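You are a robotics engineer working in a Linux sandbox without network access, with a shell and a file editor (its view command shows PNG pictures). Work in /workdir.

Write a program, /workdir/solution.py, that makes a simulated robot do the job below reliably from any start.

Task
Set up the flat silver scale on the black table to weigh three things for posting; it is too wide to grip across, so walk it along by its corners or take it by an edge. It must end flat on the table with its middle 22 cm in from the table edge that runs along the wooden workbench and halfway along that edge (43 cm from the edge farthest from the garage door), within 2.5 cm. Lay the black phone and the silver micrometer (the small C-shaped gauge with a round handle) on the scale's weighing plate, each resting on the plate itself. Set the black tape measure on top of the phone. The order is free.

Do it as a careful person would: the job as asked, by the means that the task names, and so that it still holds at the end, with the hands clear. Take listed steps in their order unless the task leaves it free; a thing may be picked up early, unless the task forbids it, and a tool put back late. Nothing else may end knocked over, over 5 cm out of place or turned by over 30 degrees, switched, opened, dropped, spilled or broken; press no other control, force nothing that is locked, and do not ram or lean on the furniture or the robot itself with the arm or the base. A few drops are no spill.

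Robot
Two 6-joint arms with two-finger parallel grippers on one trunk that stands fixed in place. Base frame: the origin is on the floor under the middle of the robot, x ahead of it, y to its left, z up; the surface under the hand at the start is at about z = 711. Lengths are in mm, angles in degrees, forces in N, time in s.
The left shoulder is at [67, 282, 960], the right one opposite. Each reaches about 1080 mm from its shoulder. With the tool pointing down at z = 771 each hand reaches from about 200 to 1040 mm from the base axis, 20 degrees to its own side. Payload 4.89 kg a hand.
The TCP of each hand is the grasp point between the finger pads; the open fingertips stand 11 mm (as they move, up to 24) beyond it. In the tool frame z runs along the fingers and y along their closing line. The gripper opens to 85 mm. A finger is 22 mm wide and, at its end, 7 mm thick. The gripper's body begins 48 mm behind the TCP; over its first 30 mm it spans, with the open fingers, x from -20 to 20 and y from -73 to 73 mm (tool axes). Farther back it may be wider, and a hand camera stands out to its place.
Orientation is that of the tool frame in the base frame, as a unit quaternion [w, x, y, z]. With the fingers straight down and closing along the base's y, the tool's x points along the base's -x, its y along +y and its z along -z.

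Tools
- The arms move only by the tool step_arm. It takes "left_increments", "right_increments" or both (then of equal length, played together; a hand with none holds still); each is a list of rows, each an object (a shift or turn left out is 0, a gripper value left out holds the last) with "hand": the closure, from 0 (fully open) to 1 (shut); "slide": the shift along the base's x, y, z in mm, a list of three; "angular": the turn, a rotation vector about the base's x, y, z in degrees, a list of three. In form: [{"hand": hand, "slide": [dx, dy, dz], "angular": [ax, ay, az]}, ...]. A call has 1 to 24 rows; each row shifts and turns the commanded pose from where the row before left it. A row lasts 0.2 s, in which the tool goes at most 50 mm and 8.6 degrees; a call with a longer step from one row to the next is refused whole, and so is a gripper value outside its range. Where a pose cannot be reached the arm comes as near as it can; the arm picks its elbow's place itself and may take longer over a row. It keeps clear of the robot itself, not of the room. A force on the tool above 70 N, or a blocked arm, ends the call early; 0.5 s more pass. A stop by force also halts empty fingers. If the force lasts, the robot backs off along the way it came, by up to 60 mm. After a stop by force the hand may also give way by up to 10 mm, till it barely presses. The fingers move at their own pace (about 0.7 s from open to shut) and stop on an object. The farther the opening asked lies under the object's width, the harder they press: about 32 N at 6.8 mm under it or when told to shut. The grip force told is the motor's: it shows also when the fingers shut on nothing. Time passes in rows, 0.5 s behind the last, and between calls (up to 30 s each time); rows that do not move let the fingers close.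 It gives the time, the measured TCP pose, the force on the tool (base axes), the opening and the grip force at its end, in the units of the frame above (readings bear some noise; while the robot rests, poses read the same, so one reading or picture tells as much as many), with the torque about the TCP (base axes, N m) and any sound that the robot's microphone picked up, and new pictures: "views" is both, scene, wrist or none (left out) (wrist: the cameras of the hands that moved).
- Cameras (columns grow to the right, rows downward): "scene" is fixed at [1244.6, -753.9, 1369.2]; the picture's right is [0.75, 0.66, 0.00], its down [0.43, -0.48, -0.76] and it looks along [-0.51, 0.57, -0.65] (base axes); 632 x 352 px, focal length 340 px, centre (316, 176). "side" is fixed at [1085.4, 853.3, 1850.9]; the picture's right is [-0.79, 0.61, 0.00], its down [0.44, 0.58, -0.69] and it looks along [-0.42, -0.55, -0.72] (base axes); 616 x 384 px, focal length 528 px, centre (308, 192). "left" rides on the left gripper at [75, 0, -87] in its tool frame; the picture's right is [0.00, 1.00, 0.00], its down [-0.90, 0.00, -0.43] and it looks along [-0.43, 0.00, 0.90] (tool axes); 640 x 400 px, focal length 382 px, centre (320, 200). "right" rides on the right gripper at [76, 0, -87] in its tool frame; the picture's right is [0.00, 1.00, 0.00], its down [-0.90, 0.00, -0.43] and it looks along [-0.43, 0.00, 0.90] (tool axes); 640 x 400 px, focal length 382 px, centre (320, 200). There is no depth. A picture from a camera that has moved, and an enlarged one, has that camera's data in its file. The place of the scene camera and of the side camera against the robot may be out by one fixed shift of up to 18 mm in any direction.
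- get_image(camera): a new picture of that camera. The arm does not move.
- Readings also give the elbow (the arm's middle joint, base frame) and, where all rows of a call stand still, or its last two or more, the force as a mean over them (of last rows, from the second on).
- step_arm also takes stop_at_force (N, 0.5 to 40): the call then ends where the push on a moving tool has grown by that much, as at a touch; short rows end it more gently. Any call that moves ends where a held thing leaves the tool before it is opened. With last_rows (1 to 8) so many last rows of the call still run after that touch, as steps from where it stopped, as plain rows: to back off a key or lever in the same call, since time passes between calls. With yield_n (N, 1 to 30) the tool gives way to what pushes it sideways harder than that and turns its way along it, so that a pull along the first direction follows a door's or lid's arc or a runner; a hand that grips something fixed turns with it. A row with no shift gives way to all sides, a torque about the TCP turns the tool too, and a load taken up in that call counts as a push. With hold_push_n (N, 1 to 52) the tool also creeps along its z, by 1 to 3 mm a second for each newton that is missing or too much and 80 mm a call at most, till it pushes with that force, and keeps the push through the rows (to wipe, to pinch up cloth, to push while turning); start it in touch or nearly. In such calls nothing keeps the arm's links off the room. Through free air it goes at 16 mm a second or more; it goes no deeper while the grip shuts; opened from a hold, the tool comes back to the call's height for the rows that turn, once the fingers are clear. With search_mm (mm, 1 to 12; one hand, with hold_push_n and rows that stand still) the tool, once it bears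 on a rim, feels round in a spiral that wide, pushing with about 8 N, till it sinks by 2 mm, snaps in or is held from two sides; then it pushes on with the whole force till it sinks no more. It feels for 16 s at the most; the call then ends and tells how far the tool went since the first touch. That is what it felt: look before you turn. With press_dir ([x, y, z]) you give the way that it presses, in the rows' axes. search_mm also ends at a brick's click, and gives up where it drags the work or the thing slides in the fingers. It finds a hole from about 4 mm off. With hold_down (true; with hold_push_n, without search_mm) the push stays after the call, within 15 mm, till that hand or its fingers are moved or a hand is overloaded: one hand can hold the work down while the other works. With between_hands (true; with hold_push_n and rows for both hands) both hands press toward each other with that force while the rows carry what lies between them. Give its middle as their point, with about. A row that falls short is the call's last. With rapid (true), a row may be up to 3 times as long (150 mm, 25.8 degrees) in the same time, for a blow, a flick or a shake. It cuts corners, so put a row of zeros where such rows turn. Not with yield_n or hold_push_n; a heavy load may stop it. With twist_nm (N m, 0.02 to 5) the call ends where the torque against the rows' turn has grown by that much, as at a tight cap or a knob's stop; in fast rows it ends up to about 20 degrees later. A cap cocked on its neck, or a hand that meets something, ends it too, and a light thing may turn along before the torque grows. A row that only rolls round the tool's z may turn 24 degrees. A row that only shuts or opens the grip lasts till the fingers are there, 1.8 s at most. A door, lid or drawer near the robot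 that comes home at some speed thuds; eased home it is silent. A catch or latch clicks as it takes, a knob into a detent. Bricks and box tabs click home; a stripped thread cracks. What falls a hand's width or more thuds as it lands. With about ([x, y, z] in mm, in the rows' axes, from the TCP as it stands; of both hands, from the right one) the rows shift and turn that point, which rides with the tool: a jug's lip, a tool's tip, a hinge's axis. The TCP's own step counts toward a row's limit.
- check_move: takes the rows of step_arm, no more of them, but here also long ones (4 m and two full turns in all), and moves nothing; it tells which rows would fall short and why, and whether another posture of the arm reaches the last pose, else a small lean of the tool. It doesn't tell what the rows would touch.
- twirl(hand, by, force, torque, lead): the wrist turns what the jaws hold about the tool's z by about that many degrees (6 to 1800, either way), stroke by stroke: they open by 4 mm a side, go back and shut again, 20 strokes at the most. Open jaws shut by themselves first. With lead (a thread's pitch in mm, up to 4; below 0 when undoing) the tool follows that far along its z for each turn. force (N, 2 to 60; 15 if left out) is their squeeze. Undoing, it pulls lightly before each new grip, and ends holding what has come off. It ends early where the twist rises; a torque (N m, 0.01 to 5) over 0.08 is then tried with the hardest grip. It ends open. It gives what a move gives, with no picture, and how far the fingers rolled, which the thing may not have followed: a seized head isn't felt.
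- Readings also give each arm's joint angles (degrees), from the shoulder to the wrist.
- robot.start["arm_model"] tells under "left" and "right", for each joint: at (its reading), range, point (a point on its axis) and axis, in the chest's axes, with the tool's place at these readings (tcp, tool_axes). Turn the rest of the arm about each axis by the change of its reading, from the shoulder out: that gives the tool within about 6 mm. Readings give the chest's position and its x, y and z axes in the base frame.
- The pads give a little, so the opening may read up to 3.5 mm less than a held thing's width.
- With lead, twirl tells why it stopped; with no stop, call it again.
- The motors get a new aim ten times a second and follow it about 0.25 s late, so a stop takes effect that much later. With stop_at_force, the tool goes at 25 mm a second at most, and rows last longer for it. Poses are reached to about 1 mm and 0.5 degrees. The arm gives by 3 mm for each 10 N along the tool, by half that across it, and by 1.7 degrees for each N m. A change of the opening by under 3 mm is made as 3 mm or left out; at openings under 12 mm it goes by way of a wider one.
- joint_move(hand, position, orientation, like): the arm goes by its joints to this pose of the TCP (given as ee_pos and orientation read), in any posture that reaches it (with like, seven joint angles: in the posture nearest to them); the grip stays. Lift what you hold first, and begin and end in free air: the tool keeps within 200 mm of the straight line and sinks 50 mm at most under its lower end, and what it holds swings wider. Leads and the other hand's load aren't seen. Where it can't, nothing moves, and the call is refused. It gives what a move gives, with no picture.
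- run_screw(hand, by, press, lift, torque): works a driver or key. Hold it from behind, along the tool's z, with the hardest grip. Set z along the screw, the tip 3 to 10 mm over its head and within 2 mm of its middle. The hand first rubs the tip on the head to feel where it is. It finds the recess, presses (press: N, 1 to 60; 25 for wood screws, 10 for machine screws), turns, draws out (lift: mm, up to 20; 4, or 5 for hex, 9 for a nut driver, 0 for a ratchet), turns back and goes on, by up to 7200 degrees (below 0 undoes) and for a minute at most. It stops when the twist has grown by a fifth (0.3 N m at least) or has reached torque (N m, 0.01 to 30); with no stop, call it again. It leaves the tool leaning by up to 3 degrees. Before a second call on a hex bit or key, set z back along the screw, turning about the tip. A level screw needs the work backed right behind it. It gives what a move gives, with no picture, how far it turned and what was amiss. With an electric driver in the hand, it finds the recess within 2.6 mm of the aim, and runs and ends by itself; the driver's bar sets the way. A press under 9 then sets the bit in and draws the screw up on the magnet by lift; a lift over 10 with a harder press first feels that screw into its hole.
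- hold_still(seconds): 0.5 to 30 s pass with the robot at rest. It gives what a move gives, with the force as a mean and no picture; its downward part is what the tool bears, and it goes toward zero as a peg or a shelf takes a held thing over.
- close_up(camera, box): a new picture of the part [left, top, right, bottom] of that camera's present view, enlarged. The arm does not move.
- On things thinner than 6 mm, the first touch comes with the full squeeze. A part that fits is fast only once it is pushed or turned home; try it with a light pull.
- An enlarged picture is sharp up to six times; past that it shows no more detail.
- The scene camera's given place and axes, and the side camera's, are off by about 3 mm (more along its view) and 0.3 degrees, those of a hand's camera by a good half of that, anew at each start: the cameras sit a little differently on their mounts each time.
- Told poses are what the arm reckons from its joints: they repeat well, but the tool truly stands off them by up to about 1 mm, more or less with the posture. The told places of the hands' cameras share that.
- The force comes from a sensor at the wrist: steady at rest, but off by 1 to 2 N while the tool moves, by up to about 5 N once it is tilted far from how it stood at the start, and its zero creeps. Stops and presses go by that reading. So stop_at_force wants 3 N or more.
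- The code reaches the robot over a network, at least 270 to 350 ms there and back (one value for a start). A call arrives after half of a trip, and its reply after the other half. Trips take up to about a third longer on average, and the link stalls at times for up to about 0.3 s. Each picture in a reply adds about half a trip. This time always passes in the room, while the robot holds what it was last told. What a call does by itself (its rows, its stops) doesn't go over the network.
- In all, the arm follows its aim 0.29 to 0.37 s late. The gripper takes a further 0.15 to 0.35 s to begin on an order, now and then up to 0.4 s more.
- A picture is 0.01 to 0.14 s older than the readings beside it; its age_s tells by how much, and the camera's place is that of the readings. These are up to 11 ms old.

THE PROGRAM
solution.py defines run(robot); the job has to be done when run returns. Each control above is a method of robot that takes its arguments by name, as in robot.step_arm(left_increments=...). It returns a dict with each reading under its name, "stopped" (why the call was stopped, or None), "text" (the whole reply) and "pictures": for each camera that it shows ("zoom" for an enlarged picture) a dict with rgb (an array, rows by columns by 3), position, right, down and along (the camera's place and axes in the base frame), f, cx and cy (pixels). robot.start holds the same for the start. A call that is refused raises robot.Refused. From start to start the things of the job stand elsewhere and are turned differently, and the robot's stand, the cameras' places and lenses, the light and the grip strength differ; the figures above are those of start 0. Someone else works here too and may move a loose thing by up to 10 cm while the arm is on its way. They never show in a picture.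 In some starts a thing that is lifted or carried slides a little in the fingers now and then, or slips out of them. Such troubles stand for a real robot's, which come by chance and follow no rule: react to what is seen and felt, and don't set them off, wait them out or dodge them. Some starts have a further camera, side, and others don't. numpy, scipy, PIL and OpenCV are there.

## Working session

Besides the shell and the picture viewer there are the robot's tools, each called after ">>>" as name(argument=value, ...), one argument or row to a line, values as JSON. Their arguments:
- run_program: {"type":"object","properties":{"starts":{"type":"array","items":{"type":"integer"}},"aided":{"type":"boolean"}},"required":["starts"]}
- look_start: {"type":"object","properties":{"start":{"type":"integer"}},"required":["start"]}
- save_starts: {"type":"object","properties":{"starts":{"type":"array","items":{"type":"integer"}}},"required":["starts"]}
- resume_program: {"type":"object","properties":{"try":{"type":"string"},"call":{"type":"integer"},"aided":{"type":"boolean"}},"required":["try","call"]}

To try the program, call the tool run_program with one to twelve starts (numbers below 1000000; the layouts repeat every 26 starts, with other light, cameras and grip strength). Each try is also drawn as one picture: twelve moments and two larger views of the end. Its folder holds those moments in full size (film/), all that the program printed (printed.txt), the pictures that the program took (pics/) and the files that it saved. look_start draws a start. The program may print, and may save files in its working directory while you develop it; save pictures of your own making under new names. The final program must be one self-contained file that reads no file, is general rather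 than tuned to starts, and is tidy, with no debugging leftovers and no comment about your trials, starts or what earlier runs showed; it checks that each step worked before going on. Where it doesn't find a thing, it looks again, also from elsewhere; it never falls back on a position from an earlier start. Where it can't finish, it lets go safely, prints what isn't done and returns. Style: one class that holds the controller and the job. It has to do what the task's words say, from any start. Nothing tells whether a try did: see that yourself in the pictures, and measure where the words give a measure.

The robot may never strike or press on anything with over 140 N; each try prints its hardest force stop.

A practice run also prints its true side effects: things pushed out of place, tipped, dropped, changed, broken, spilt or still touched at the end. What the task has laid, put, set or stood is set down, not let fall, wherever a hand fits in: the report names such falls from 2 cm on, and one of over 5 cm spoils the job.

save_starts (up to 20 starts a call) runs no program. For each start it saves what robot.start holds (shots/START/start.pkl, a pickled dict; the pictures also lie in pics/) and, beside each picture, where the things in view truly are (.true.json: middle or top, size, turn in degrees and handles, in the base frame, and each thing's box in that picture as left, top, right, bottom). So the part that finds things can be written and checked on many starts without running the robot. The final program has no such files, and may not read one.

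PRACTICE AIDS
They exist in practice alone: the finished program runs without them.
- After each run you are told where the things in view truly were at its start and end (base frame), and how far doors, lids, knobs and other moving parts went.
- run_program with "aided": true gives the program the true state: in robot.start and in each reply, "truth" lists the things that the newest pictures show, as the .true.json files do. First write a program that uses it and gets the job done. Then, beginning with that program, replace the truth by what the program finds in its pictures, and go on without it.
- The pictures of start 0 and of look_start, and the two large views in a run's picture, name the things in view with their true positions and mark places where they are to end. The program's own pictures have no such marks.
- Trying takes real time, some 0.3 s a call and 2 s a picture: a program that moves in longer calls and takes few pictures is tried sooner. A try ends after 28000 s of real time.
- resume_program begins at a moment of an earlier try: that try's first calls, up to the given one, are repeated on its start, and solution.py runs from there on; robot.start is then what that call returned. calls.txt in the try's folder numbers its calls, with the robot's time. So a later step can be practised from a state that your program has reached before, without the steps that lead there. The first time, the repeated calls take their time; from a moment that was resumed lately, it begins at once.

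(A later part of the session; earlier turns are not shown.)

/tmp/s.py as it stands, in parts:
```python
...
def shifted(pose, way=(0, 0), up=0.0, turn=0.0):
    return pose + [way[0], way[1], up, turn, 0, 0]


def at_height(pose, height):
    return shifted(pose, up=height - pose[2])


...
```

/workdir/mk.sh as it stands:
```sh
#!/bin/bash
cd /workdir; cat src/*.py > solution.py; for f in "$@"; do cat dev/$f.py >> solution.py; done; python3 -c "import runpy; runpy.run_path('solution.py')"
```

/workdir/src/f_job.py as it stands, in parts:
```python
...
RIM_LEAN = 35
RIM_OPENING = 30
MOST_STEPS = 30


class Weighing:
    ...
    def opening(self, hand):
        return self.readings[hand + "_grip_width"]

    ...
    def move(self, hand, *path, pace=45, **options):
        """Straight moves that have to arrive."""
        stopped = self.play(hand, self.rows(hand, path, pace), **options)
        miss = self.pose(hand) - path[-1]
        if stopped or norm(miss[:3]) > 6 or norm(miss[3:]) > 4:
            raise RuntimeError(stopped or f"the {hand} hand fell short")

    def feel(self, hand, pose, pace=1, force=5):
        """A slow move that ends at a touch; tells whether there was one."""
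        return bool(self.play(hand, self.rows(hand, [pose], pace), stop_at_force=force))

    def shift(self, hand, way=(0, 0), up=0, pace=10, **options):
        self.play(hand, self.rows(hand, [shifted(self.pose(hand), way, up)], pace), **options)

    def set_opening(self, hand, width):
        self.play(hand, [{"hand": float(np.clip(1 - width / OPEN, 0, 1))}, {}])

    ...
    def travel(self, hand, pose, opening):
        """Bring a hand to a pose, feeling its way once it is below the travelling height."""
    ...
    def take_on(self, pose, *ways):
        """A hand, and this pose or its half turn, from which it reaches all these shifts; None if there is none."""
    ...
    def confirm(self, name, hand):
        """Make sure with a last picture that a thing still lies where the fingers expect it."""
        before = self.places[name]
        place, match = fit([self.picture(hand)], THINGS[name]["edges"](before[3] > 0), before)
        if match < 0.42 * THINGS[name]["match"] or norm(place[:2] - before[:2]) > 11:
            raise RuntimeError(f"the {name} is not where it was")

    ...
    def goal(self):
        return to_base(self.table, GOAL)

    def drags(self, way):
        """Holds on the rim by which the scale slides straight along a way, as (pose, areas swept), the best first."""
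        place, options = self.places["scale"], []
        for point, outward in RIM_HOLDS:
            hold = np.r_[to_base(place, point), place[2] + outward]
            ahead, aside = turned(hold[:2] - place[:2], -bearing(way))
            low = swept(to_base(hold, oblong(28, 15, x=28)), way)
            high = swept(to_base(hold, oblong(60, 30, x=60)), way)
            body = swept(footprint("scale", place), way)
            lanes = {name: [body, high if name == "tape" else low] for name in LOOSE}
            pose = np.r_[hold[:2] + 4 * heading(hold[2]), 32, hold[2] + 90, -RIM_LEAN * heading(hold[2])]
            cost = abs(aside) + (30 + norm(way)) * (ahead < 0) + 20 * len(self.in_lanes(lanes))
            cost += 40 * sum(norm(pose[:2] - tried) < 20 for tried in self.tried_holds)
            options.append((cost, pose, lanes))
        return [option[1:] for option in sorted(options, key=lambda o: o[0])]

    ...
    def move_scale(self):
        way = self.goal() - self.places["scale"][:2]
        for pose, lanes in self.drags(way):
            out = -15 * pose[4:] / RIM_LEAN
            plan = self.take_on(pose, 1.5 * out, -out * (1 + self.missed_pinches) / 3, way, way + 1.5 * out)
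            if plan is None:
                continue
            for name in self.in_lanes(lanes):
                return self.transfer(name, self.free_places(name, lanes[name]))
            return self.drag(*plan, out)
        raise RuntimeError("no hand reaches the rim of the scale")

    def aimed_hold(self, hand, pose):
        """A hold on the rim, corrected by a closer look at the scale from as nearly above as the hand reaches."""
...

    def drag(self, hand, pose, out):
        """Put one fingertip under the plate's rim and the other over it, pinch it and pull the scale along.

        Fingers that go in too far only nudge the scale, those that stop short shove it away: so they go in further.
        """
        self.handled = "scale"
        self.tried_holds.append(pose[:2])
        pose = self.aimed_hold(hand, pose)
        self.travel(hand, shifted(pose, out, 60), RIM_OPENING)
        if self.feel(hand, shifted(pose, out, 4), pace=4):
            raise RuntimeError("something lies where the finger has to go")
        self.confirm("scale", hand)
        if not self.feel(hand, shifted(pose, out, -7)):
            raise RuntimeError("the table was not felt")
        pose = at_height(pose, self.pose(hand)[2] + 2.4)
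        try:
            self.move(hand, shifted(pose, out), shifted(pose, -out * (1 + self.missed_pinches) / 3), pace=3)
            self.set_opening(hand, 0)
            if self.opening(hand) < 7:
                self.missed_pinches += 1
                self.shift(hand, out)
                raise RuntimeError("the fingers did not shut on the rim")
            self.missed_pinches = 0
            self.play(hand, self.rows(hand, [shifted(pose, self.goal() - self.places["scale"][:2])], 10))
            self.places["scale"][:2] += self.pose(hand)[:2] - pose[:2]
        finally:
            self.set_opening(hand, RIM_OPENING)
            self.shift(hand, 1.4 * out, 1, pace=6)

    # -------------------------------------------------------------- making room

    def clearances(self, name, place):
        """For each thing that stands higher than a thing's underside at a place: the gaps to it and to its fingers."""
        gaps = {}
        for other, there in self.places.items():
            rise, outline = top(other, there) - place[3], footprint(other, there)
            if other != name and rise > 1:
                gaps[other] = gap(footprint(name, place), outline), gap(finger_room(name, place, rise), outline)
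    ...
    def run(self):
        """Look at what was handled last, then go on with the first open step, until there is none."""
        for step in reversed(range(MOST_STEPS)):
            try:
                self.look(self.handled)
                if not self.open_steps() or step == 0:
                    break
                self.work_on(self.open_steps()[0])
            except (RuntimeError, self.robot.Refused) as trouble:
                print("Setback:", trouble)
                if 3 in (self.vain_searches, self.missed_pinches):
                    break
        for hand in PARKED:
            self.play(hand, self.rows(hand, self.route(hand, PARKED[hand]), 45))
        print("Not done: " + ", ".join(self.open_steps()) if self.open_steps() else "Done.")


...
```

```bash
cd /workdir && head -40 runs/031_start133/log.txt | cut -c1-160; grep Setback runs/031_start133/log.txt | sort | uniq -c; tail -2 runs/031_start133/log.txt
```

```text
[0] survey
  [76] #13 survey scale ok 0.50 (1035 53 358 0) err (-15.4 1.8 -1.2 6.0) BAD 
  [80] #14 survey phone ok 0.59 (745 -129 21 0) err (-1.3 1.3 -0.6 0.0)  
  [85] #15 survey micrometer ok 0.77 (291 220 97 0) err (3.2 -2.0 0.1 0.0)  
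  [90] #16 survey tape ok 0.50 (548 -133 197 0) err (-0.5 1.1 -2.4 0.0)  
[92] drag left (922 81 32 88 35 -1) way (-374 91)
  [99] #17 aim scale ok 0.56 (1050 49 -2 0) err (-0.3 -2.0 -0.6 6.0)  
  [102] #18 aim scale ok 0.54 (1052 55 357 0) err (2.4 3.5 -1.6 6.0)  
   aimed scale err (1.0 0.8 -1.1)
   fingers 30.0->18.0 (-1.2 0.2 2.2) (-2.9 1.1 6.2)
  [112] STOP stopped in row 7 (left hand): the held thing left the tool; the commanded pose is now the 
  [112] MOVED scale (1050 51 -1 -6)->(1035 52 -1 -5) tilt 2 hand 179 w 0/85 in ['move_scale', 'drag', 'drag']
   fingers 0.0->30.0 (-0.6 0.3 1.9) (-0.7 0.1 2.5)
  [123] #20 look scale MISS 0.45 (1015 54 -1 0) err (-19.6 1.6 0.1 5.0) BAD 
[123] survey
  [157] #26 survey scale ok 0.53 (1023 55 -1 0) err (-12.2 2.9 0.3 5.0) BAD 
[159] drag left (909 98 32 89 35 -0) way (-362 89)
  [166] #27 aim scale ok 0.52 (1034 51 -1 0) err (-0.7 -1.5 0.4 5.0)  
  [169] #28 aim scale ok 0.56 (1037 56 358 0) err (1.7 3.8 -0.5 5.0)  
   aimed scale err (0.5 1.2 -0.1)
   fingers 29.6->18.4 (-0.6 0.7 2.5) (-2.7 0.7 5.6)
  [179] STOP stopped in row 6 (left hand): the held thing left the tool; the commanded pose is now the 
  [179] MOVED scale (1035 52 -1 -5)->(1033 54 0 0) tilt 0 hand 172 w 0/85 in ['move_scale', 'drag', 'drag']
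   fingers 0.0->30.0 (-0.4 0.6 2.8) (-0.4 0.1 2.5)
  [190] #30 look scale ok 0.58 (1028 57 -0 0) err (-5.1 3.4 -0.3 0.0)  
[192] drag left (914 58 32 90 35 -0) way (-367 86)
  [200] #31 aim scale ok 0.75 (1031 53 360 0) err (-1.6 -1.1 -0.5 0.0)  
  [203] #32 aim scale ok 0.64 (1034 55 -1 0) err (0.6 1.4 -0.6 0.0)  
   aimed scale err (-0.5 0.1 -0.5)
  [212] MOVED scale (1033 54 0 0)->(1036 54 0 -6) tilt 3 hand 115 w 18/85 in ['drag', 'set_opening', 'set_opening']
   fingers 30.4->17.6 (-0.4 0.3 2.7) (-1.8 0.7 5.0)
  [213] STOP stopped in row 5 (left hand): the held thing left the tool; the commanded pose is now the 
  [213] MOVED scale (1036 54 0 -6)->(1033 57 -1 0) tilt 0 hand 160 w 0/85 in ['move_scale', 'drag', 'drag']
   fingers 0.0->30.0 (-0.4 0.5 2.3) (-0.6 0.3 2.7)
  [224] #34 look scale ok 0.61 (1028 60 -0 0) err (-5.3 2.6 0.5 0.0)  
[226] drag left (914 121 32 90 35 -0) way (-367 84)
  [234] #35 aim scale ok 0.71 (1031 56 -1 0) err (-1.9 -1.3 0.4 0.0)  
  [237] #36 aim scale ok 0.59 (1034 58 -1 0) err (0.5 0.7 0.3 0.0)  
   aimed scale err (-0.7 -0.3 0.3)
  [246] MOVED scale (1033 57 -1 0)->(1037 56 -1 -6) tilt 2 hand 129 w 17/85 in ['drag', 'set_opening', 'set_opening']
      1 Setback: stopped in row 5 (left hand): the held thing left the tool; the commanded pose is now the measured one
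      1 Setback: stopped in row 7 (right hand): the held thing left the tool; the commanded pose is now the measured one
Done.
table err (-4.7 -0.5 0.1 0.0) real 590 cpu 56
```

```bash
cd /workdir && grep -v -E " ok |survey$|aimed|plan" runs/031_start133/log.txt | sed -n 12,110p | sed 's/the held thing left the tool.*/SLIP/; s/in \[.*//' | cut -c1-130
```

```text
[192] drag left (914 58 32 90 35 -0) way (-367 86)
  [212] MOVED scale (1033 54 0 0)->(1036 54 0 -6) tilt 3 hand 115 w 18/85 
   fingers 30.4->17.6 (-0.4 0.3 2.7) (-1.8 0.7 5.0)
  [213] STOP stopped in row 5 (left hand): SLIP
  [213] MOVED scale (1036 54 0 -6)->(1033 57 -1 0) tilt 0 hand 160 w 0/85 
   fingers 0.0->30.0 (-0.4 0.5 2.3) (-0.6 0.3 2.7)
[226] drag left (914 121 32 90 35 -0) way (-367 84)
  [246] MOVED scale (1033 57 -1 0)->(1037 56 -1 -6) tilt 2 hand 129 w 17/85 
   fingers 29.6->16.8 (-0.8 0.5 2.4) (-2.6 0.3 4.9)
  [247] STOP stopped in row 6 (left hand): SLIP
   fingers 0.0->30.0 (-0.9 0.3 2.4) (-0.7 0.5 2.5)
[260] drag left (924 83 32 89 35 -1) way (-377 80)
   fingers 30.0->18.0 (-1.1 0.7 2.9) (-2.9 1.1 5.0)
  [281] STOP stopped in row 5 (left hand): the force on the tool passed its limit at 70 N (the readings
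   fingers 0.0->30.0 (-1.3 0.5 1.8) (-0.7 0.6 2.6)
[294] drag left (911 33 32 88 35 -1) way (-365 85)
  [314] MOVED scale (1037 56 -1 -6)->(1043 56 -1 -7) tilt 3 hand 117 w 18/85 
   fingers 30.4->18.4 (-0.8 0.5 2.6) (-2.8 0.9 5.3)
  [315] STOP stopped in row 6 (left hand): SLIP
  [315] MOVED scale (1043 56 -1 -7)->(1038 60 -3 -6) tilt 2 hand 170 w 0/85 
   fingers 0.0->30.0 (-0.4 0.7 2.1) (-0.8 0.6 2.5)
  [326] #46 look scale MISS 0.46 (1036 64 -4 0) err (-2.3 3.6 -0.7 6.0) BAD 
[362] drag left (910 63 32 86 35 -2) way (-364 82)
   fingers 30.4->17.6 (-1.1 0.7 2.4) (-2.4 1.2 4.9)
  [382] STOP stopped in row 6 (left hand): SLIP
   fingers 0.0->30.0 (-0.9 0.8 2.3) (-0.7 0.7 2.6)
  [393] #56 look scale MISS 0.44 (1041 65 356 0) err (3.2 4.7 -1.1 6.0) BAD 
[429] drag left (911 100 32 86 35 -2) way (-361 82)
   fingers 29.6->17.6 (-0.9 0.3 2.8) (-2.3 1.6 5.3)
  [449] STOP stopped in row 5 (left hand): SLIP
  [449] MOVED scale (1038 60 -3 -6)->(1034 64 0 -5) tilt 2 hand 167 w 0/85 
   fingers 0.0->30.0 (-0.5 0.3 2.5) (-0.9 0.5 2.9)
  [460] #66 look scale MISS 0.47 (1038 69 -1 0) err (3.7 4.7 -1.3 5.0) BAD 
[496] drag left (939 156 32 -1 -0 -35) way (-361 77)
  [518] MOVED scale (1034 64 0 -5)->(1035 59 0 -2) tilt 2 hand 122 w 17/85 
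   fingers 29.6->17.2 (1.2 1.2 -1.2) (3.1 3.5 1.3)
  [519] STOP stopped in row 23 (left hand): SLIP
  [519] MOVED scale (1035 59 0 -2)->(870 130 25 0) tilt 0 hand 329 w 0/85 
   fingers 0.0->30.0 (1.6 0.2 -1.0) (1.7 0.2 -1.1)
[528] drag left (743 135 32 -65 32 15) way (-211 16)
   fingers 29.6->17.2 (-0.8 0.7 3.4) (-4.4 -0.3 4.5)
  [546] MOVED scale (870 130 25 0)->(664 142 22 0) tilt 0 hand 339 w 12/85 
   fingers 12.4->29.6 (3.1 0.6 4.0) (-0.2 0.1 2.8)
[553] transfer phone (745 -129 21 0) -> (662 102 382 18)
   fingers 85.2->76.8 (-0.1 -0.7 0.3) (0.8 -0.4 -0.2)
  [571] MOVED phone (747 -130 22 0)->(747 -129 22 20) tilt 1 hand 43 w 85/77 
  [572] STOP stopped in row 7 (right hand): SLIP
  [572] MOVED phone (747 -129 22 20)->(725 -69 20 0) tilt 0 hand 97 w 85/66 
Setback: stopped in row 7 (right hand): SLIP
[578] transfer phone (723 -67 20 0) -> (662 102 382 18)
   fingers 85.2->76.8 (-0.1 -0.8 -0.4) (-1.0 -2.1 3.8)
  [596] MOVED phone (725 -69 20 0)->(725 -69 20 27) tilt 1 hand 44 w 85/77 
  [597] MOVED phone (725 -69 20 27)->(663 103 22 29) tilt 0 hand 183 w 85/77 
  [598] MOVED phone (663 103 22 29)->(663 103 22 20) tilt 1 hand 8 w 85/77 
[606] transfer micrometer (291 220 97 0) -> (619 167 202 18)
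   fingers 71.2->59.6 (-0.2 0.1 -0.3) (0.4 -0.2 0.5)
  [627] STOP stopped in row 5 (left hand): SLIP
Setback: stopped in row 5 (left hand): SLIP
[634] transfer micrometer (294 222 100 0) -> (619 167 202 18)
   fingers 71.2->59.2 (0.2 0.3 -0.4) (0.4 0.1 -0.2)
  [655] MOVED micrometer (288 222 97 0)->(290 223 100 40) tilt 2 hand 65 w 59/85 
  [656] MOVED micrometer (290 223 100 40)->(534 193 23 39) tilt 2 hand 262 w 59/85 
  [657] MOVED micrometer (534 193 23 39)->(647 178 23 38) tilt 2 hand 132 w 59/85 
  [658] MOVED micrometer (647 178 23 38)->(646 179 23 21) tilt 2 hand 22 w 59/85 
[665] transfer tape (548 -133 197 0) -> (669 103 197 29)
   fingers 67.2->56.0 (-0.1 -1.0 -0.5) (0.1 -1.0 0.2)
  [683] MOVED tape (549 -134 -161 0)->(547 -134 -162 40) tilt 1 hand 65 w 85/56 
  [684] MOVED tape (547 -134 -162 40)->(667 105 -163 40) tilt 1 hand 270 w 85/56 
  [685] MOVED tape (667 105 -163 40)->(667 104 -163 32) tilt 0 hand 17 w 85/56 
Done.
table err (-4.7 -0.5 0.1 0.0) real 590 cpu 56
```

View /workdir/runs/031_start133/film.png

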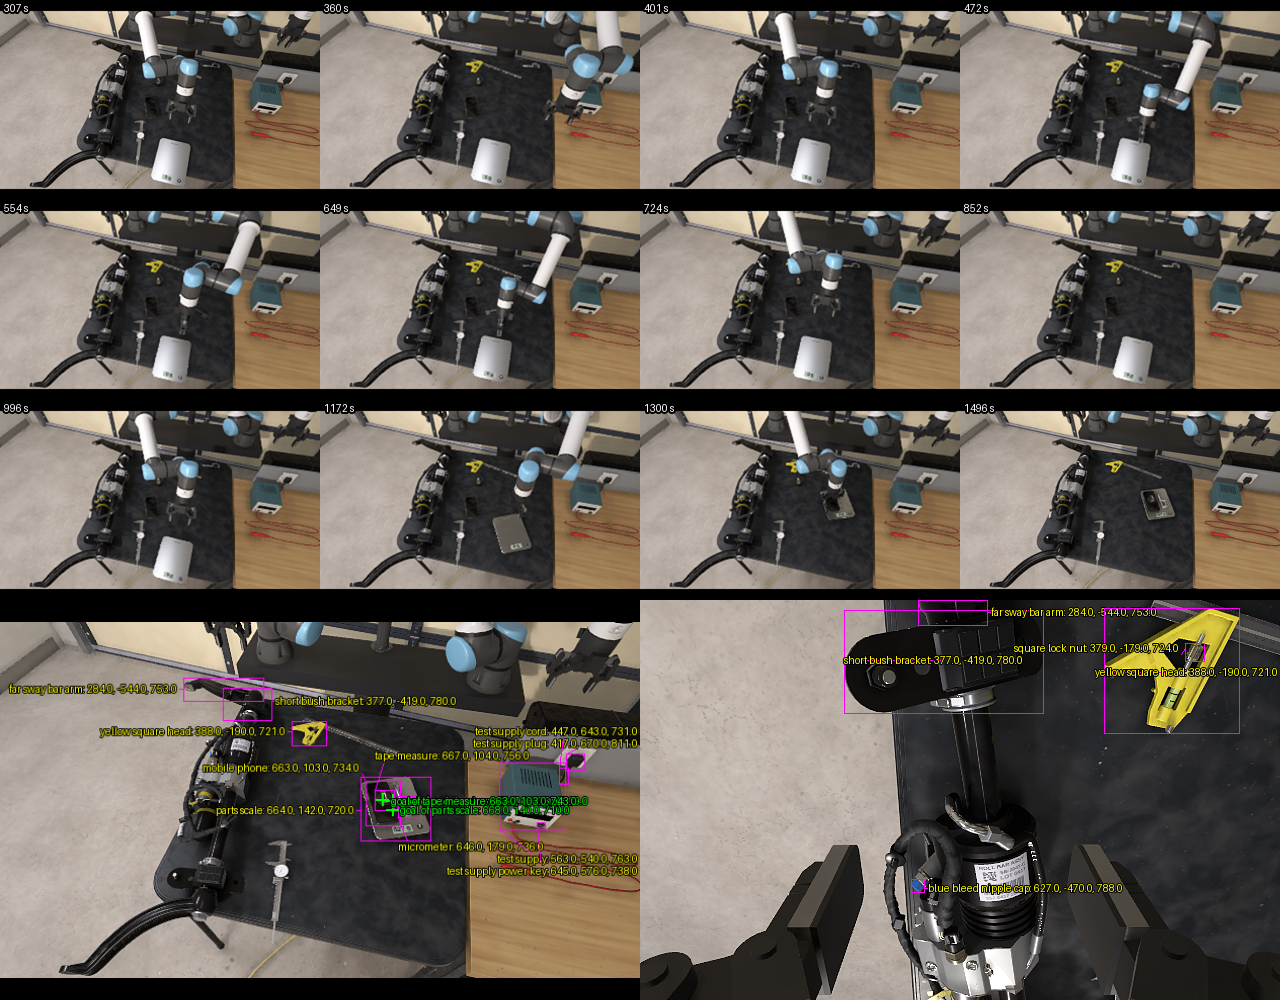

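```bash
cd /workdir && python3 - <<'E'
s=open('src/f_job.py').read()
def rep(a,b):
    global s
    assert s.count(a)==1,a
    s=s.replace(a,b)
rep("RIM_OPENING = 30\n","RIM_OPENING = 30\nRIM_DEPTHS = (3, 9, 15)  # how far past the hold the fingers go in, at the first pinch and after each miss\n")
rep('''            cost += 40 * sum(norm(pose[:2] - tried) < 20 for tried in self.tried_holds)
''','''            cost += 35 * sum(norm(pose[:2] - tried) < near for tried, near in product(self.tried_holds, (20, 100)))
''')
rep('''            out = -15 * pose[4:] / RIM_LEAN
            plan = self.take_on(pose, 1.5 * out, -out * (1 + self.missed_pinches) / 3, way, way + 1.5 * out)
''','''            out = -pose[4:] / RIM_LEAN
            plan = self.take_on(pose, 23 * out, -RIM_DEPTHS[self.missed_pinches] * out, way, way + 23 * out)
''')
a=s.index('    def drag(self, hand, pose, out):'); b=s.index('    # -------------------------------------------------------------- making room')
s=s[:a]+'''    def drag(self, hand, pose, out):
        """Put one fingertip under the plate's rim and the other over it, pinch it and pull the scale along."""
        self.handled = "scale"
        self.tried_holds.append(pose[:2])
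        pose = self.aimed_hold(hand, pose)
        self.travel(hand, shifted(pose, 15 * out, 60), RIM_OPENING)
        if self.feel(hand, shifted(pose, 15 * out, 4), pace=4):
            raise RuntimeError("something lies where the finger has to go")
        self.confirm("scale", hand)
        if not self.feel(hand, shifted(pose, 15 * out, -7)):
            raise RuntimeError("the table was not felt")
        pose = at_height(pose, self.pose(hand)[2] + 2.4)
        try:
            self.move(hand, shifted(pose, 15 * out), shifted(pose, -RIM_DEPTHS[self.missed_pinches] * out), pace=3)
            self.set_opening(hand, 0)
            if self.opening(hand) < 7:
                self.missed_pinches += 1
                self.shift(hand, 15 * out)
                raise RuntimeError("the fingers did not shut on the rim")
            self.missed_pinches = 0
            self.feel(hand, shifted(pose, self.goal() - self.places["scale"][:2]), pace=5, force=30)
            self.places["scale"][:2] += self.pose(hand)[:2] - pose[:2]
        finally:
            self.set_opening(hand, RIM_OPENING)
            self.shift(hand, 21 * out, 1, pace=6)

'''+s[b:]
rep("if 3 in (self.vain_searches, self.missed_pinches):","if self.vain_searches == 3 or self.missed_pinches == len(RIM_DEPTHS):")
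open('src/f_job.py','w').write(s)
E
./mk.sh log
```

```text
(no output)
```

>>> run_program(
  starts=[133,159,185,145,171,132],
  aided=true,
)

```text
start 133: the program ran to its end; ended at 402 s after 246 calls; force stops 0; side effects: none; picture: runs/032_start133/film.png
truly, at the start (base frame, mm): parts scale middle [1020.0, 52.0, 720.0], turned 90.0 degrees; black card table top [666.0, -66.0, 711.0], turned 90.0 degrees; mobile phone middle [747.0, -131.0, 716.0], turned 22.0 degrees; parts scale pan top [1002.0, 52.0, 729.0], turned 90.0 degrees; micrometer middle [288.0, 222.0, 718.0], turned 97.0 degrees; tape measure middle [549.0, -134.0, 728.0], turned -161.0 degrees; phone volume key middle [735.0, -178.0, 717.0], slid to -0.0 (shut 0.0, open 1.0); red test probe middle [800.0, 497.0, 722.0], turned -90.0 degrees; phone power key middle [782.0, -159.0, 717.0], slid to -0.0 (shut 0.0, open 1.0); sway bar middle [818.0, -490.0, 757.0], turned 99.0 degrees; test supply middle [563.0, 540.0, 763.0], turned 90.0 degrees; blue bleed nipple cap middle [627.0, -470.0, 788.0], turned 99.0 degrees; loom connector middle [878.0, -320.0, 802.0], turned to -1.1 degrees (shut -15.0, open 60.0); test supply power key middle [645.0, 576.0, 738.0], slid to -0.0 (shut 0.0, open 2.0); yellow square head middle [388.0, -190.0, 721.0], slid to -0.0 (shut -20.0, open 301.0); square lock nut middle [379.0, -179.0, 724.0], turned to 180.0 degrees (shut 0.0, open 180.0)
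truly, at the end (base frame, mm): parts scale middle [666.0, 139.0, 720.0], turned 89.0 degrees; black card table top [666.0, -66.0, 711.0], turned 90.0 degrees; mobile phone middle [651.0, 104.0, 734.0], turned -2.0 degrees; parts scale pan top [648.0, 139.0, 729.0], turned 89.0 degrees; micrometer middle [283.0, 232.0, 718.0], turned 102.0 degrees; tape measure middle [549.0, -134.0, 728.0], turned -161.0 degrees; micrometer spindle middle [300.0, 239.0, 718.0], slid to 2.0 (shut 0.0, open 25.0); micrometer thimble middle [309.0, 191.0, 720.0], turned to 1453.9 degrees (shut 0.0, open 18000.0); micrometer ratchet middle [315.0, 164.0, 721.0], turned to 0.0 degrees (shut 0.0, open 360.0); test supply plug middle [417.0, 670.0, 811.0], turned 90.0 degrees; combination square middle [381.0, -40.0, 717.0], turned 76.0 degrees; test supply middle [563.0, 540.0, 763.0], turned 90.0 degrees; test supply cord middle [447.0, 643.0, 731.0]; test supply power key middle [645.0, 576.0, 738.0], slid to -0.0 (shut 0.0, open 2.0)
truly, parts that move: phone volume key slides from 0 (shut) to 1 (open) mm: -0 at the start, -0 to -0 on the way, -0 at the end; phone power key slides from 0 (shut) to 1 (open) mm: -0 at the start, -0 to -0 on the way, -0 at the end; loom connector turns from -15 (shut) to 60 (open) degrees: -1.1 at the start, -1.1 to -1.1 on the way, -1.1 at the end; test supply power key slides from 0 (shut) to 2 (open) mm: -0 at the start, -0 to -0 on the way, -0 at the end; yellow square head slides from -20 (shut) to 301 (open) mm: -0 at the start, -0 to -0 on the way, -0 at the end; square lock nut turns from 0 (shut) to 180 (open) degrees: 180 at the start, 180 to 180 on the way, 180 at the end; short bush bracket turns from 0 (shut) to 45 (open) degrees: 0 at the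 start, 0 to 0 on the way, 0 at the end; far sway bar arm turns from 0 (shut) to 25 (open) degrees: -0.1 at the start, -0.1 to -0.1 on the way, -0.1 at the end

start 159: the program ran to its end; ended at 412 s after 217 calls; force stops 0; side effects: none; picture: runs/032_start159/film.png
truly, at the start (base frame, mm): parts scale middle [1020.0, 52.0, 720.0], turned 90.0 degrees; black card table top [666.0, -66.0, 711.0], turned 90.0 degrees; mobile phone middle [747.0, -131.0, 716.0], turned 22.0 degrees; parts scale pan top [1002.0, 52.0, 729.0], turned 90.0 degrees; micrometer middle [288.0, 222.0, 718.0], turned 97.0 degrees; tape measure middle [549.0, -134.0, 728.0], turned -161.0 degrees; loom connector middle [878.0, -320.0, 802.0], turned to -1.1 degrees (shut -15.0, open 60.0); phone volume key middle [735.0, -178.0, 717.0], slid to -0.0 (shut 0.0, open 1.0); phone power key middle [782.0, -159.0, 717.0], slid to -0.0 (shut 0.0, open 1.0); sway bar middle [818.0, -490.0, 757.0], turned 99.0 degrees; loom tail middle [923.0, -373.0, 800.0], turned to 0.0 degrees (shut -50.0, open 50.0); caliper slider middle [953.0, -147.0, 719.0], slid to 55.0 (shut 0.0, open 150.0); test supply middle [563.0, 540.0, 763.0], turned 90.0 degrees; dial caliper middle [971.0, -155.0, 714.0], turned 10.0 degrees; caliper thumb wheel middle [983.0, -155.0, 715.0], turned to 573.0 degrees (shut -20.0, open 1600.0); test supply power key middle [645.0, 576.0, 738.0], slid to -0.0 (shut 0.0, open 2.0)
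truly, at the end (base frame, mm): parts scale middle [669.0, 143.0, 720.0], turned 89.0 degrees; black card table top [666.0, -66.0, 711.0], turned 90.0 degrees; mobile phone middle [650.0, 110.0, 734.0], turned -1.0 degrees; parts scale pan top [651.0, 143.0, 729.0], turned 89.0 degrees; micrometer middle [666.0, 187.0, 736.0], turned -1.0 degrees; tape measure middle [646.0, 106.0, 756.0], turned -170.0 degrees; short bush bracket middle [377.0, -419.0, 780.0], turned to 0.0 degrees (shut 0.0, open 45.0); test supply plug middle [417.0, 670.0, 811.0], turned 90.0 degrees; test supply middle [563.0, 540.0, 763.0], turned 90.0 degrees; blue bleed nipple cap middle [627.0, -470.0, 788.0], turned 99.0 degrees; test supply cord middle [447.0, 643.0, 731.0]; far sway bar arm middle [284.0, -544.0, 753.0], turned to -0.1 degrees (shut 0.0, open 25.0); test supply power key middle [645.0, 576.0, 738.0], slid to -0.0 (shut 0.0, open 2.0); yellow square head middle [388.0, -190.0, 721.0], slid to -0.0 (shut -20.0, open 301.0); square lock nut middle [379.0, -179.0, 724.0], turned to 180.0 degrees (shut 0.0, open 180.0)
truly, parts that move: loom connector turns from -15 (shut) to 60 (open) degrees: -1.1 at the start, -1.1 to -1.1 on the way, -1.1 at the end; phone volume key slides from 0 (shut) to 1 (open) mm: -0 at the start, -0 to -0 on the way, -0 at the end; phone power key slides from 0 (shut) to 1 (open) mm: -0 at the start, -0 to -0 on the way, -0 at the end; loom tail turns from -50 (shut) to 50 (open) degrees: 0 at the start, 0 to 0 on the way, 0 at the end; caliper slider slides from 0 (shut) to 150 (open) mm: 55 at the start, 55 to 55 on the way, 55 at the end; caliper thumb wheel turns from -20 (shut) to 1600 (open) degrees: 573 at the start, 573 to 573 on the way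, 573 at the end; test supply power key slides from 0 (shut) to 2 (open) mm: -0 at the start, -0 to -0 on the way, -0 at the end; short bush bracket turns from 0 (shut) to 45 (open) degrees: 0 at the start, 0 to 0 on the way, 0 at the end

start 185: the program ran to its end; ended at 421 s after 217 calls; force stops 0; side effects: none; picture: runs/032_start185/film.png
truly, at the start (base frame, mm): parts scale middle [1020.0, 52.0, 720.0], turned 90.0 degrees; black card table top [666.0, -66.0, 711.0], turned 90.0 degrees; mobile phone middle [747.0, -131.0, 716.0], turned 22.0 degrees; parts scale pan top [1002.0, 52.0, 729.0], turned 90.0 degrees; micrometer middle [288.0, 222.0, 718.0], turned 97.0 degrees; tape measure middle [549.0, -134.0, 728.0], turned -161.0 degrees; phone volume key middle [735.0, -178.0, 717.0], slid to -0.0 (shut 0.0, open 1.0); sway bar middle [818.0, -490.0, 757.0], turned 99.0 degrees; phone power key middle [782.0, -159.0, 717.0], slid to -0.0 (shut 0.0, open 1.0); red test probe middle [800.0, 497.0, 722.0], turned -90.0 degrees; loom connector middle [878.0, -320.0, 802.0], turned to -1.1 degrees (shut -15.0, open 60.0); yellow square head middle [388.0, -190.0, 721.0], slid to -0.0 (shut -20.0, open 301.0); test supply middle [563.0, 540.0, 763.0], turned 90.0 degrees; test supply power key middle [645.0, 576.0, 738.0], slid to -0.0 (shut 0.0, open 2.0); short bush bracket middle [377.0, -419.0, 780.0], turned to 0.0 degrees (shut 0.0, open 45.0); loom tail middle [923.0, -373.0, 800.0], turned to 0.0 degrees (shut -50.0, open 50.0)
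truly, at the end (base frame, mm): parts scale middle [668.0, 146.0, 720.0], turned 89.0 degrees; black card table top [666.0, -66.0, 711.0], turned 90.0 degrees; mobile phone middle [648.0, 113.0, 734.0], turned -1.0 degrees; parts scale pan top [650.0, 146.0, 729.0], turned 89.0 degrees; micrometer middle [662.0, 190.0, 736.0], turned -1.0 degrees; tape measure middle [647.0, 112.0, 756.0], turned -160.0 degrees; short bush bracket middle [377.0, -419.0, 780.0], turned to 0.0 degrees (shut 0.0, open 45.0); test supply plug middle [417.0, 670.0, 811.0], turned 90.0 degrees; test supply middle [563.0, 540.0, 763.0], turned 90.0 degrees; blue bleed nipple cap middle [627.0, -470.0, 788.0], turned 99.0 degrees; far sway bar arm middle [284.0, -544.0, 753.0], turned to -0.1 degrees (shut 0.0, open 25.0); test supply power key middle [645.0, 576.0, 738.0], slid to -0.0 (shut 0.0, open 2.0); yellow square head middle [388.0, -190.0, 721.0], slid to -0.0 (shut -20.0, open 301.0); square lock nut middle [379.0, -179.0, 724.0], turned to 180.0 degrees (shut 0.0, open 180.0)
truly, parts that move: phone volume key slides from 0 (shut) to 1 (open) mm: -0 at the start, -0 to -0 on the way, -0 at the end; phone power key slides from 0 (shut) to 1 (open) mm: -0 at the start, -0 to -0 on the way, -0 at the end; loom connector turns from -15 (shut) to 60 (open) degrees: -1.1 at the start, -1.1 to -1.1 on the way, -1.1 at the end; yellow square head slides from -20 (shut) to 301 (open) mm: -0 at the start, -0 to -0 on the way, -0 at the end; test supply power key slides from 0 (shut) to 2 (open) mm: -0 at the start, -0 to -0 on the way, -0 at the end; short bush bracket turns from 0 (shut) to 45 (open) degrees: 0 at the start, 0 to 0 on the way, 0 at the end; loom tail turns from -50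 (shut) to 50 (open) degrees: 0 at the start, 0 to 0 on the way, 0 at the end; far sway bar arm turns from 0 (shut) to 25 (open) degrees: -0.1 at the start, -0.1 to -0.1 on the way, -0.1 at the end

start 145: the program ran to its end; ended at 436 s after 237 calls; force stops 0; side effects: none; picture: runs/032_start145/film.png
truly, at the start (base frame, mm): parts scale middle [1067.0, 293.0, 720.0], turned 90.0 degrees; black card table top [716.0, -16.0, 711.0], turned 90.0 degrees; mobile phone middle [785.0, -19.0, 716.0], turned -155.0 degrees; parts scale pan top [1049.0, 293.0, 729.0], turned 90.0 degrees; micrometer middle [471.0, 297.0, 718.0], turned 170.0 degrees; tape measure middle [572.0, -8.0, 728.0], turned -39.0 degrees; micrometer spindle middle [471.0, 315.0, 718.0], slid to 2.0 (shut 0.0, open 25.0); micrometer thimble middle [519.0, 306.0, 720.0], turned to 1441.2 degrees (shut 0.0, open 18000.0); micrometer ratchet middle [546.0, 301.0, 721.0], turned to 0.0 degrees (shut 0.0, open 360.0); test supply middle [613.0, 590.0, 763.0], turned 90.0 degrees; tape hook middle [568.0, -36.0, 725.0], slid to -0.0 (shut 0.0, open 210.0); phone power key middle [748.0, 7.0, 717.0], slid to -0.0 (shut 0.0, open 1.0); phone volume key middle [794.0, 28.0, 717.0], slid to -0.0 (shut 0.0, open 1.0); test supply plug middle [467.0, 720.0, 811.0], turned 90.0 degrees; yellow square head middle [438.0, -140.0, 721.0], slid to -0.0 (shut -20.0, open 301.0); sway bar middle [868.0, -440.0, 757.0], turned 99.0 degrees
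truly, at the end (base frame, mm): parts scale middle [718.0, 198.0, 720.0], turned 92.0 degrees; black card table top [716.0, -16.0, 711.0], turned 90.0 degrees; mobile phone middle [702.0, 165.0, 734.0], turned -178.0 degrees; parts scale pan top [700.0, 197.0, 729.0], turned 92.0 degrees; micrometer middle [713.0, 241.0, 736.0], turned 1.0 degrees; tape measure middle [697.0, 163.0, 756.0], turned -38.0 degrees; short bush bracket middle [427.0, -369.0, 780.0], turned to 0.0 degrees (shut 0.0, open 45.0); test supply plug middle [467.0, 720.0, 811.0], turned 90.0 degrees; far sway bar arm middle [334.0, -494.0, 753.0], turned to -0.1 degrees (shut 0.0, open 25.0); test supply middle [613.0, 590.0, 763.0], turned 90.0 degrees; blue bleed nipple cap middle [677.0, -420.0, 788.0], turned 99.0 degrees; test supply cord middle [497.0, 693.0, 731.0]; test supply power key middle [695.0, 626.0, 738.0], slid to -0.0 (shut 0.0, open 2.0); yellow square head middle [438.0, -140.0, 721.0], slid to -0.0 (shut -20.0, open 301.0); square lock nut middle [429.0, -129.0, 724.0], turned to 180.0 degrees (shut 0.0, open 180.0)
truly, parts that move: micrometer spindle slides from 0 (shut) to 25 (open) mm: 2 at the start, 2 to 2 on the way, 2 at the end; micrometer thimble turns from 0 (shut) to 18000 (open) degrees: 1441.2 at the start, 1441.2 to 1441.2 on the way, 1441.2 at the end; micrometer ratchet turns from 0 (shut) to 360 (open) degrees: 0 at the start, 0 to 0 on the way, 0 at the end; tape hook slides from 0 (shut) to 210 (open) mm: -0 at the start, -0 to -0 on the way, -0 at the end; phone power key slides from 0 (shut) to 1 (open) mm: -0 at the start, -0 to -0 on the way, -0 at the end; phone volume key slides from 0 (shut) to 1 (open) mm: -0 at the start, -0 to -0 on the way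, -0 at the end; yellow square head slides from -20 (shut) to 301 (open) mm: -0 at the start, -0 to -0 on the way, -0 at the end; short bush bracket turns from 0 (shut) to 45 (open) degrees: 0 at the start, 0 to 0 on the way, 0 at the end

start 171: the program ran to its end; ended at 497 s after 262 calls; force stops 0; side effects: none; picture: runs/032_start171/film.png
truly, at the start (base frame, mm): parts scale middle [1067.0, 293.0, 720.0], turned 90.0 degrees; black card table top [716.0, -16.0, 711.0], turned 90.0 degrees; mobile phone middle [785.0, -19.0, 716.0], turned -155.0 degrees; parts scale pan top [1049.0, 293.0, 729.0], turned 90.0 degrees; micrometer middle [471.0, 297.0, 718.0], turned 170.0 degrees; tape measure middle [572.0, -8.0, 728.0], turned -39.0 degrees; tape hook middle [568.0, -36.0, 725.0], slid to -0.0 (shut 0.0, open 210.0); phone power key middle [748.0, 7.0, 717.0], slid to -0.0 (shut 0.0, open 1.0); phone volume key middle [794.0, 29.0, 717.0], slid to -0.0 (shut 0.0, open 1.0); yellow square head middle [438.0, -140.0, 721.0], slid to -0.0 (shut -20.0, open 301.0); micrometer ratchet middle [546.0, 301.0, 721.0], turned to 0.0 degrees (shut 0.0, open 360.0); micrometer thimble middle [518.0, 306.0, 720.0], turned to 1441.2 degrees (shut 0.0, open 18000.0); sway bar middle [869.0, -440.0, 757.0], turned 99.0 degrees; test supply middle [613.0, 590.0, 763.0], turned 90.0 degrees; loom connector middle [928.0, -270.0, 802.0], turned to -1.1 degrees (shut -15.0, open 60.0); combination square middle [431.0, 10.0, 717.0], turned 76.0 degrees
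truly, at the end (base frame, mm): parts scale middle [720.0, 196.0, 720.0], turned 92.0 degrees; black card table top [716.0, -16.0, 711.0], turned 90.0 degrees; mobile phone middle [702.0, 162.0, 734.0], turned -178.0 degrees; parts scale pan top [702.0, 195.0, 729.0], turned 92.0 degrees; micrometer middle [713.0, 239.0, 736.0], turned 3.0 degrees; tape measure middle [701.0, 161.0, 756.0], turned -37.0 degrees; short bush bracket middle [427.0, -369.0, 780.0], turned to 0.0 degrees (shut 0.0, open 45.0); test supply plug middle [467.0, 720.0, 811.0], turned 90.0 degrees; far sway bar arm middle [334.0, -493.0, 753.0], turned to -0.1 degrees (shut 0.0, open 25.0); test supply middle [613.0, 590.0, 763.0], turned 90.0 degrees; blue bleed nipple cap middle [677.0, -420.0, 788.0], turned 99.0 degrees; test supply cord middle [497.0, 693.0, 731.0]; test supply power key middle [695.0, 626.0, 738.0], slid to -0.0 (shut 0.0, open 2.0); yellow square head middle [438.0, -140.0, 721.0], slid to -0.0 (shut -20.0, open 301.0); square lock nut middle [429.0, -128.0, 724.0], turned to 180.0 degrees (shut 0.0, open 180.0)
truly, parts that move: tape hook slides from 0 (shut) to 210 (open) mm: -0 at the start, -0 to -0 on the way, -0 at the end; phone power key slides from 0 (shut) to 1 (open) mm: -0 at the start, -0 to -0 on the way, -0 at the end; phone volume key slides from 0 (shut) to 1 (open) mm: -0 at the start, -0 to -0 on the way, -0 at the end; yellow square head slides from -20 (shut) to 301 (open) mm: -0 at the start, -0 to -0 on the way, -0 at the end; micrometer ratchet turns from 0 (shut) to 360 (open) degrees: 0 at the start, 0 to 0 on the way, 0 at the end; micrometer thimble turns from 0 (shut) to 18000 (open) degrees: 1441.2 at the start, 1441.2 to 1441.3 on the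 way, 1441.3 at the end; loom connector turns from -15 (shut) to 60 (open) degrees: -1.1 at the start, -1.1 to -1.1 on the way, -1.1 at the end; short bush bracket turns from 0 (shut) to 45 (open) degrees: 0 at the start, 0 to 0 on the way, 0 at the end

start 132: the program ran to its end; ended at 582 s after 311 calls; force stops 0; side effects: none; picture: runs/032_start132/film.png
truly, at the start (base frame, mm): parts scale middle [1030.0, 85.0, 720.0], turned 90.0 degrees; black card table top [716.0, -66.0, 711.0], turned 90.0 degrees; mobile phone middle [718.0, -52.0, 716.0], turned -179.0 degrees; parts scale pan top [1012.0, 85.0, 729.0], turned 90.0 degrees; micrometer middle [488.0, 326.0, 718.0], turned 117.0 degrees; tape measure middle [580.0, -80.0, 728.0], turned -86.0 degrees; micrometer thimble middle [524.0, 293.0, 720.0], turned to 1441.5 degrees (shut 0.0, open 18000.0); test supply middle [613.0, 540.0, 763.0], turned 90.0 degrees; micrometer ratchet middle [537.0, 268.0, 721.0], turned to -0.0 degrees (shut 0.0, open 360.0); sway bar middle [868.0, -490.0, 757.0], turned 99.0 degrees; test supply power key middle [695.0, 576.0, 738.0], slid to -0.0 (shut 0.0, open 2.0); yellow square head middle [438.0, -190.0, 721.0], slid to -0.0 (shut -20.0, open 301.0); loom connector middle [928.0, -320.0, 802.0], turned to -1.1 degrees (shut -15.0, open 60.0); short bush bracket middle [427.0, -419.0, 780.0], turned to 0.0 degrees (shut 0.0, open 45.0); test supply plug middle [467.0, 670.0, 811.0], turned 90.0 degrees; test supply cord middle [497.0, 643.0, 731.0]
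truly, at the end (base frame, mm): parts scale middle [722.0, 140.0, 720.0], turned 88.0 degrees; black card table top [716.0, -66.0, 711.0], turned 90.0 degrees; mobile phone middle [704.0, 108.0, 734.0], turned 178.0 degrees; parts scale pan top [704.0, 140.0, 729.0], turned 88.0 degrees; micrometer middle [719.0, 186.0, 736.0], turned -2.0 degrees; tape measure middle [705.0, 107.0, 756.0], turned -86.0 degrees; short bush bracket middle [427.0, -419.0, 780.0], turned to 0.0 degrees (shut 0.0, open 45.0); test supply plug middle [467.0, 670.0, 811.0], turned 90.0 degrees; far sway bar arm middle [334.0, -544.0, 753.0], turned to -0.1 degrees (shut 0.0, open 25.0); test supply middle [613.0, 540.0, 763.0], turned 90.0 degrees; test supply cord middle [497.0, 643.0, 731.0]; blue bleed nipple cap middle [677.0, -470.0, 788.0], turned 99.0 degrees; yellow square head middle [438.0, -190.0, 721.0], slid to -0.0 (shut -20.0, open 301.0); square lock nut middle [429.0, -179.0, 724.0], turned to 180.0 degrees (shut 0.0, open 180.0); test supply power key middle [695.0, 576.0, 738.0], slid to -0.0 (shut 0.0, open 2.0)
truly, parts that move: micrometer thimble turns from 0 (shut) to 18000 (open) degrees: 1441.5 at the start, 1423.4 to 1441.8 on the way, 1423.9 at the end; micrometer ratchet turns from 0 (shut) to 360 (open) degrees: -0 at the start, -0 to -0 on the way, 0 at the end; test supply power key slides from 0 (shut) to 2 (open) mm: -0 at the start, -0 to -0 on the way, -0 at the end; yellow square head slides from -20 (shut) to 301 (open) mm: -0 at the start, -0 to -0 on the way, -0 at the end; loom connector turns from -15 (shut) to 60 (open) degrees: -1.1 at the start, -1.1 to -1.1 on the way, -1.1 at the end; short bush bracket turns from 0 (shut) to 45 (open) degrees: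 0 at the start, 0 to 0 on the way, 0 at the end; far sway bar arm turns from 0 (shut) to 25 (open) degrees: -0.1 at the start, -0.1 to -0.1 on the way, -0.1 at the end; micrometer spindle slides from 0 (shut) to 25 (open) mm: 2 at the start, 2 to 2 on the way, 2 at the end
```

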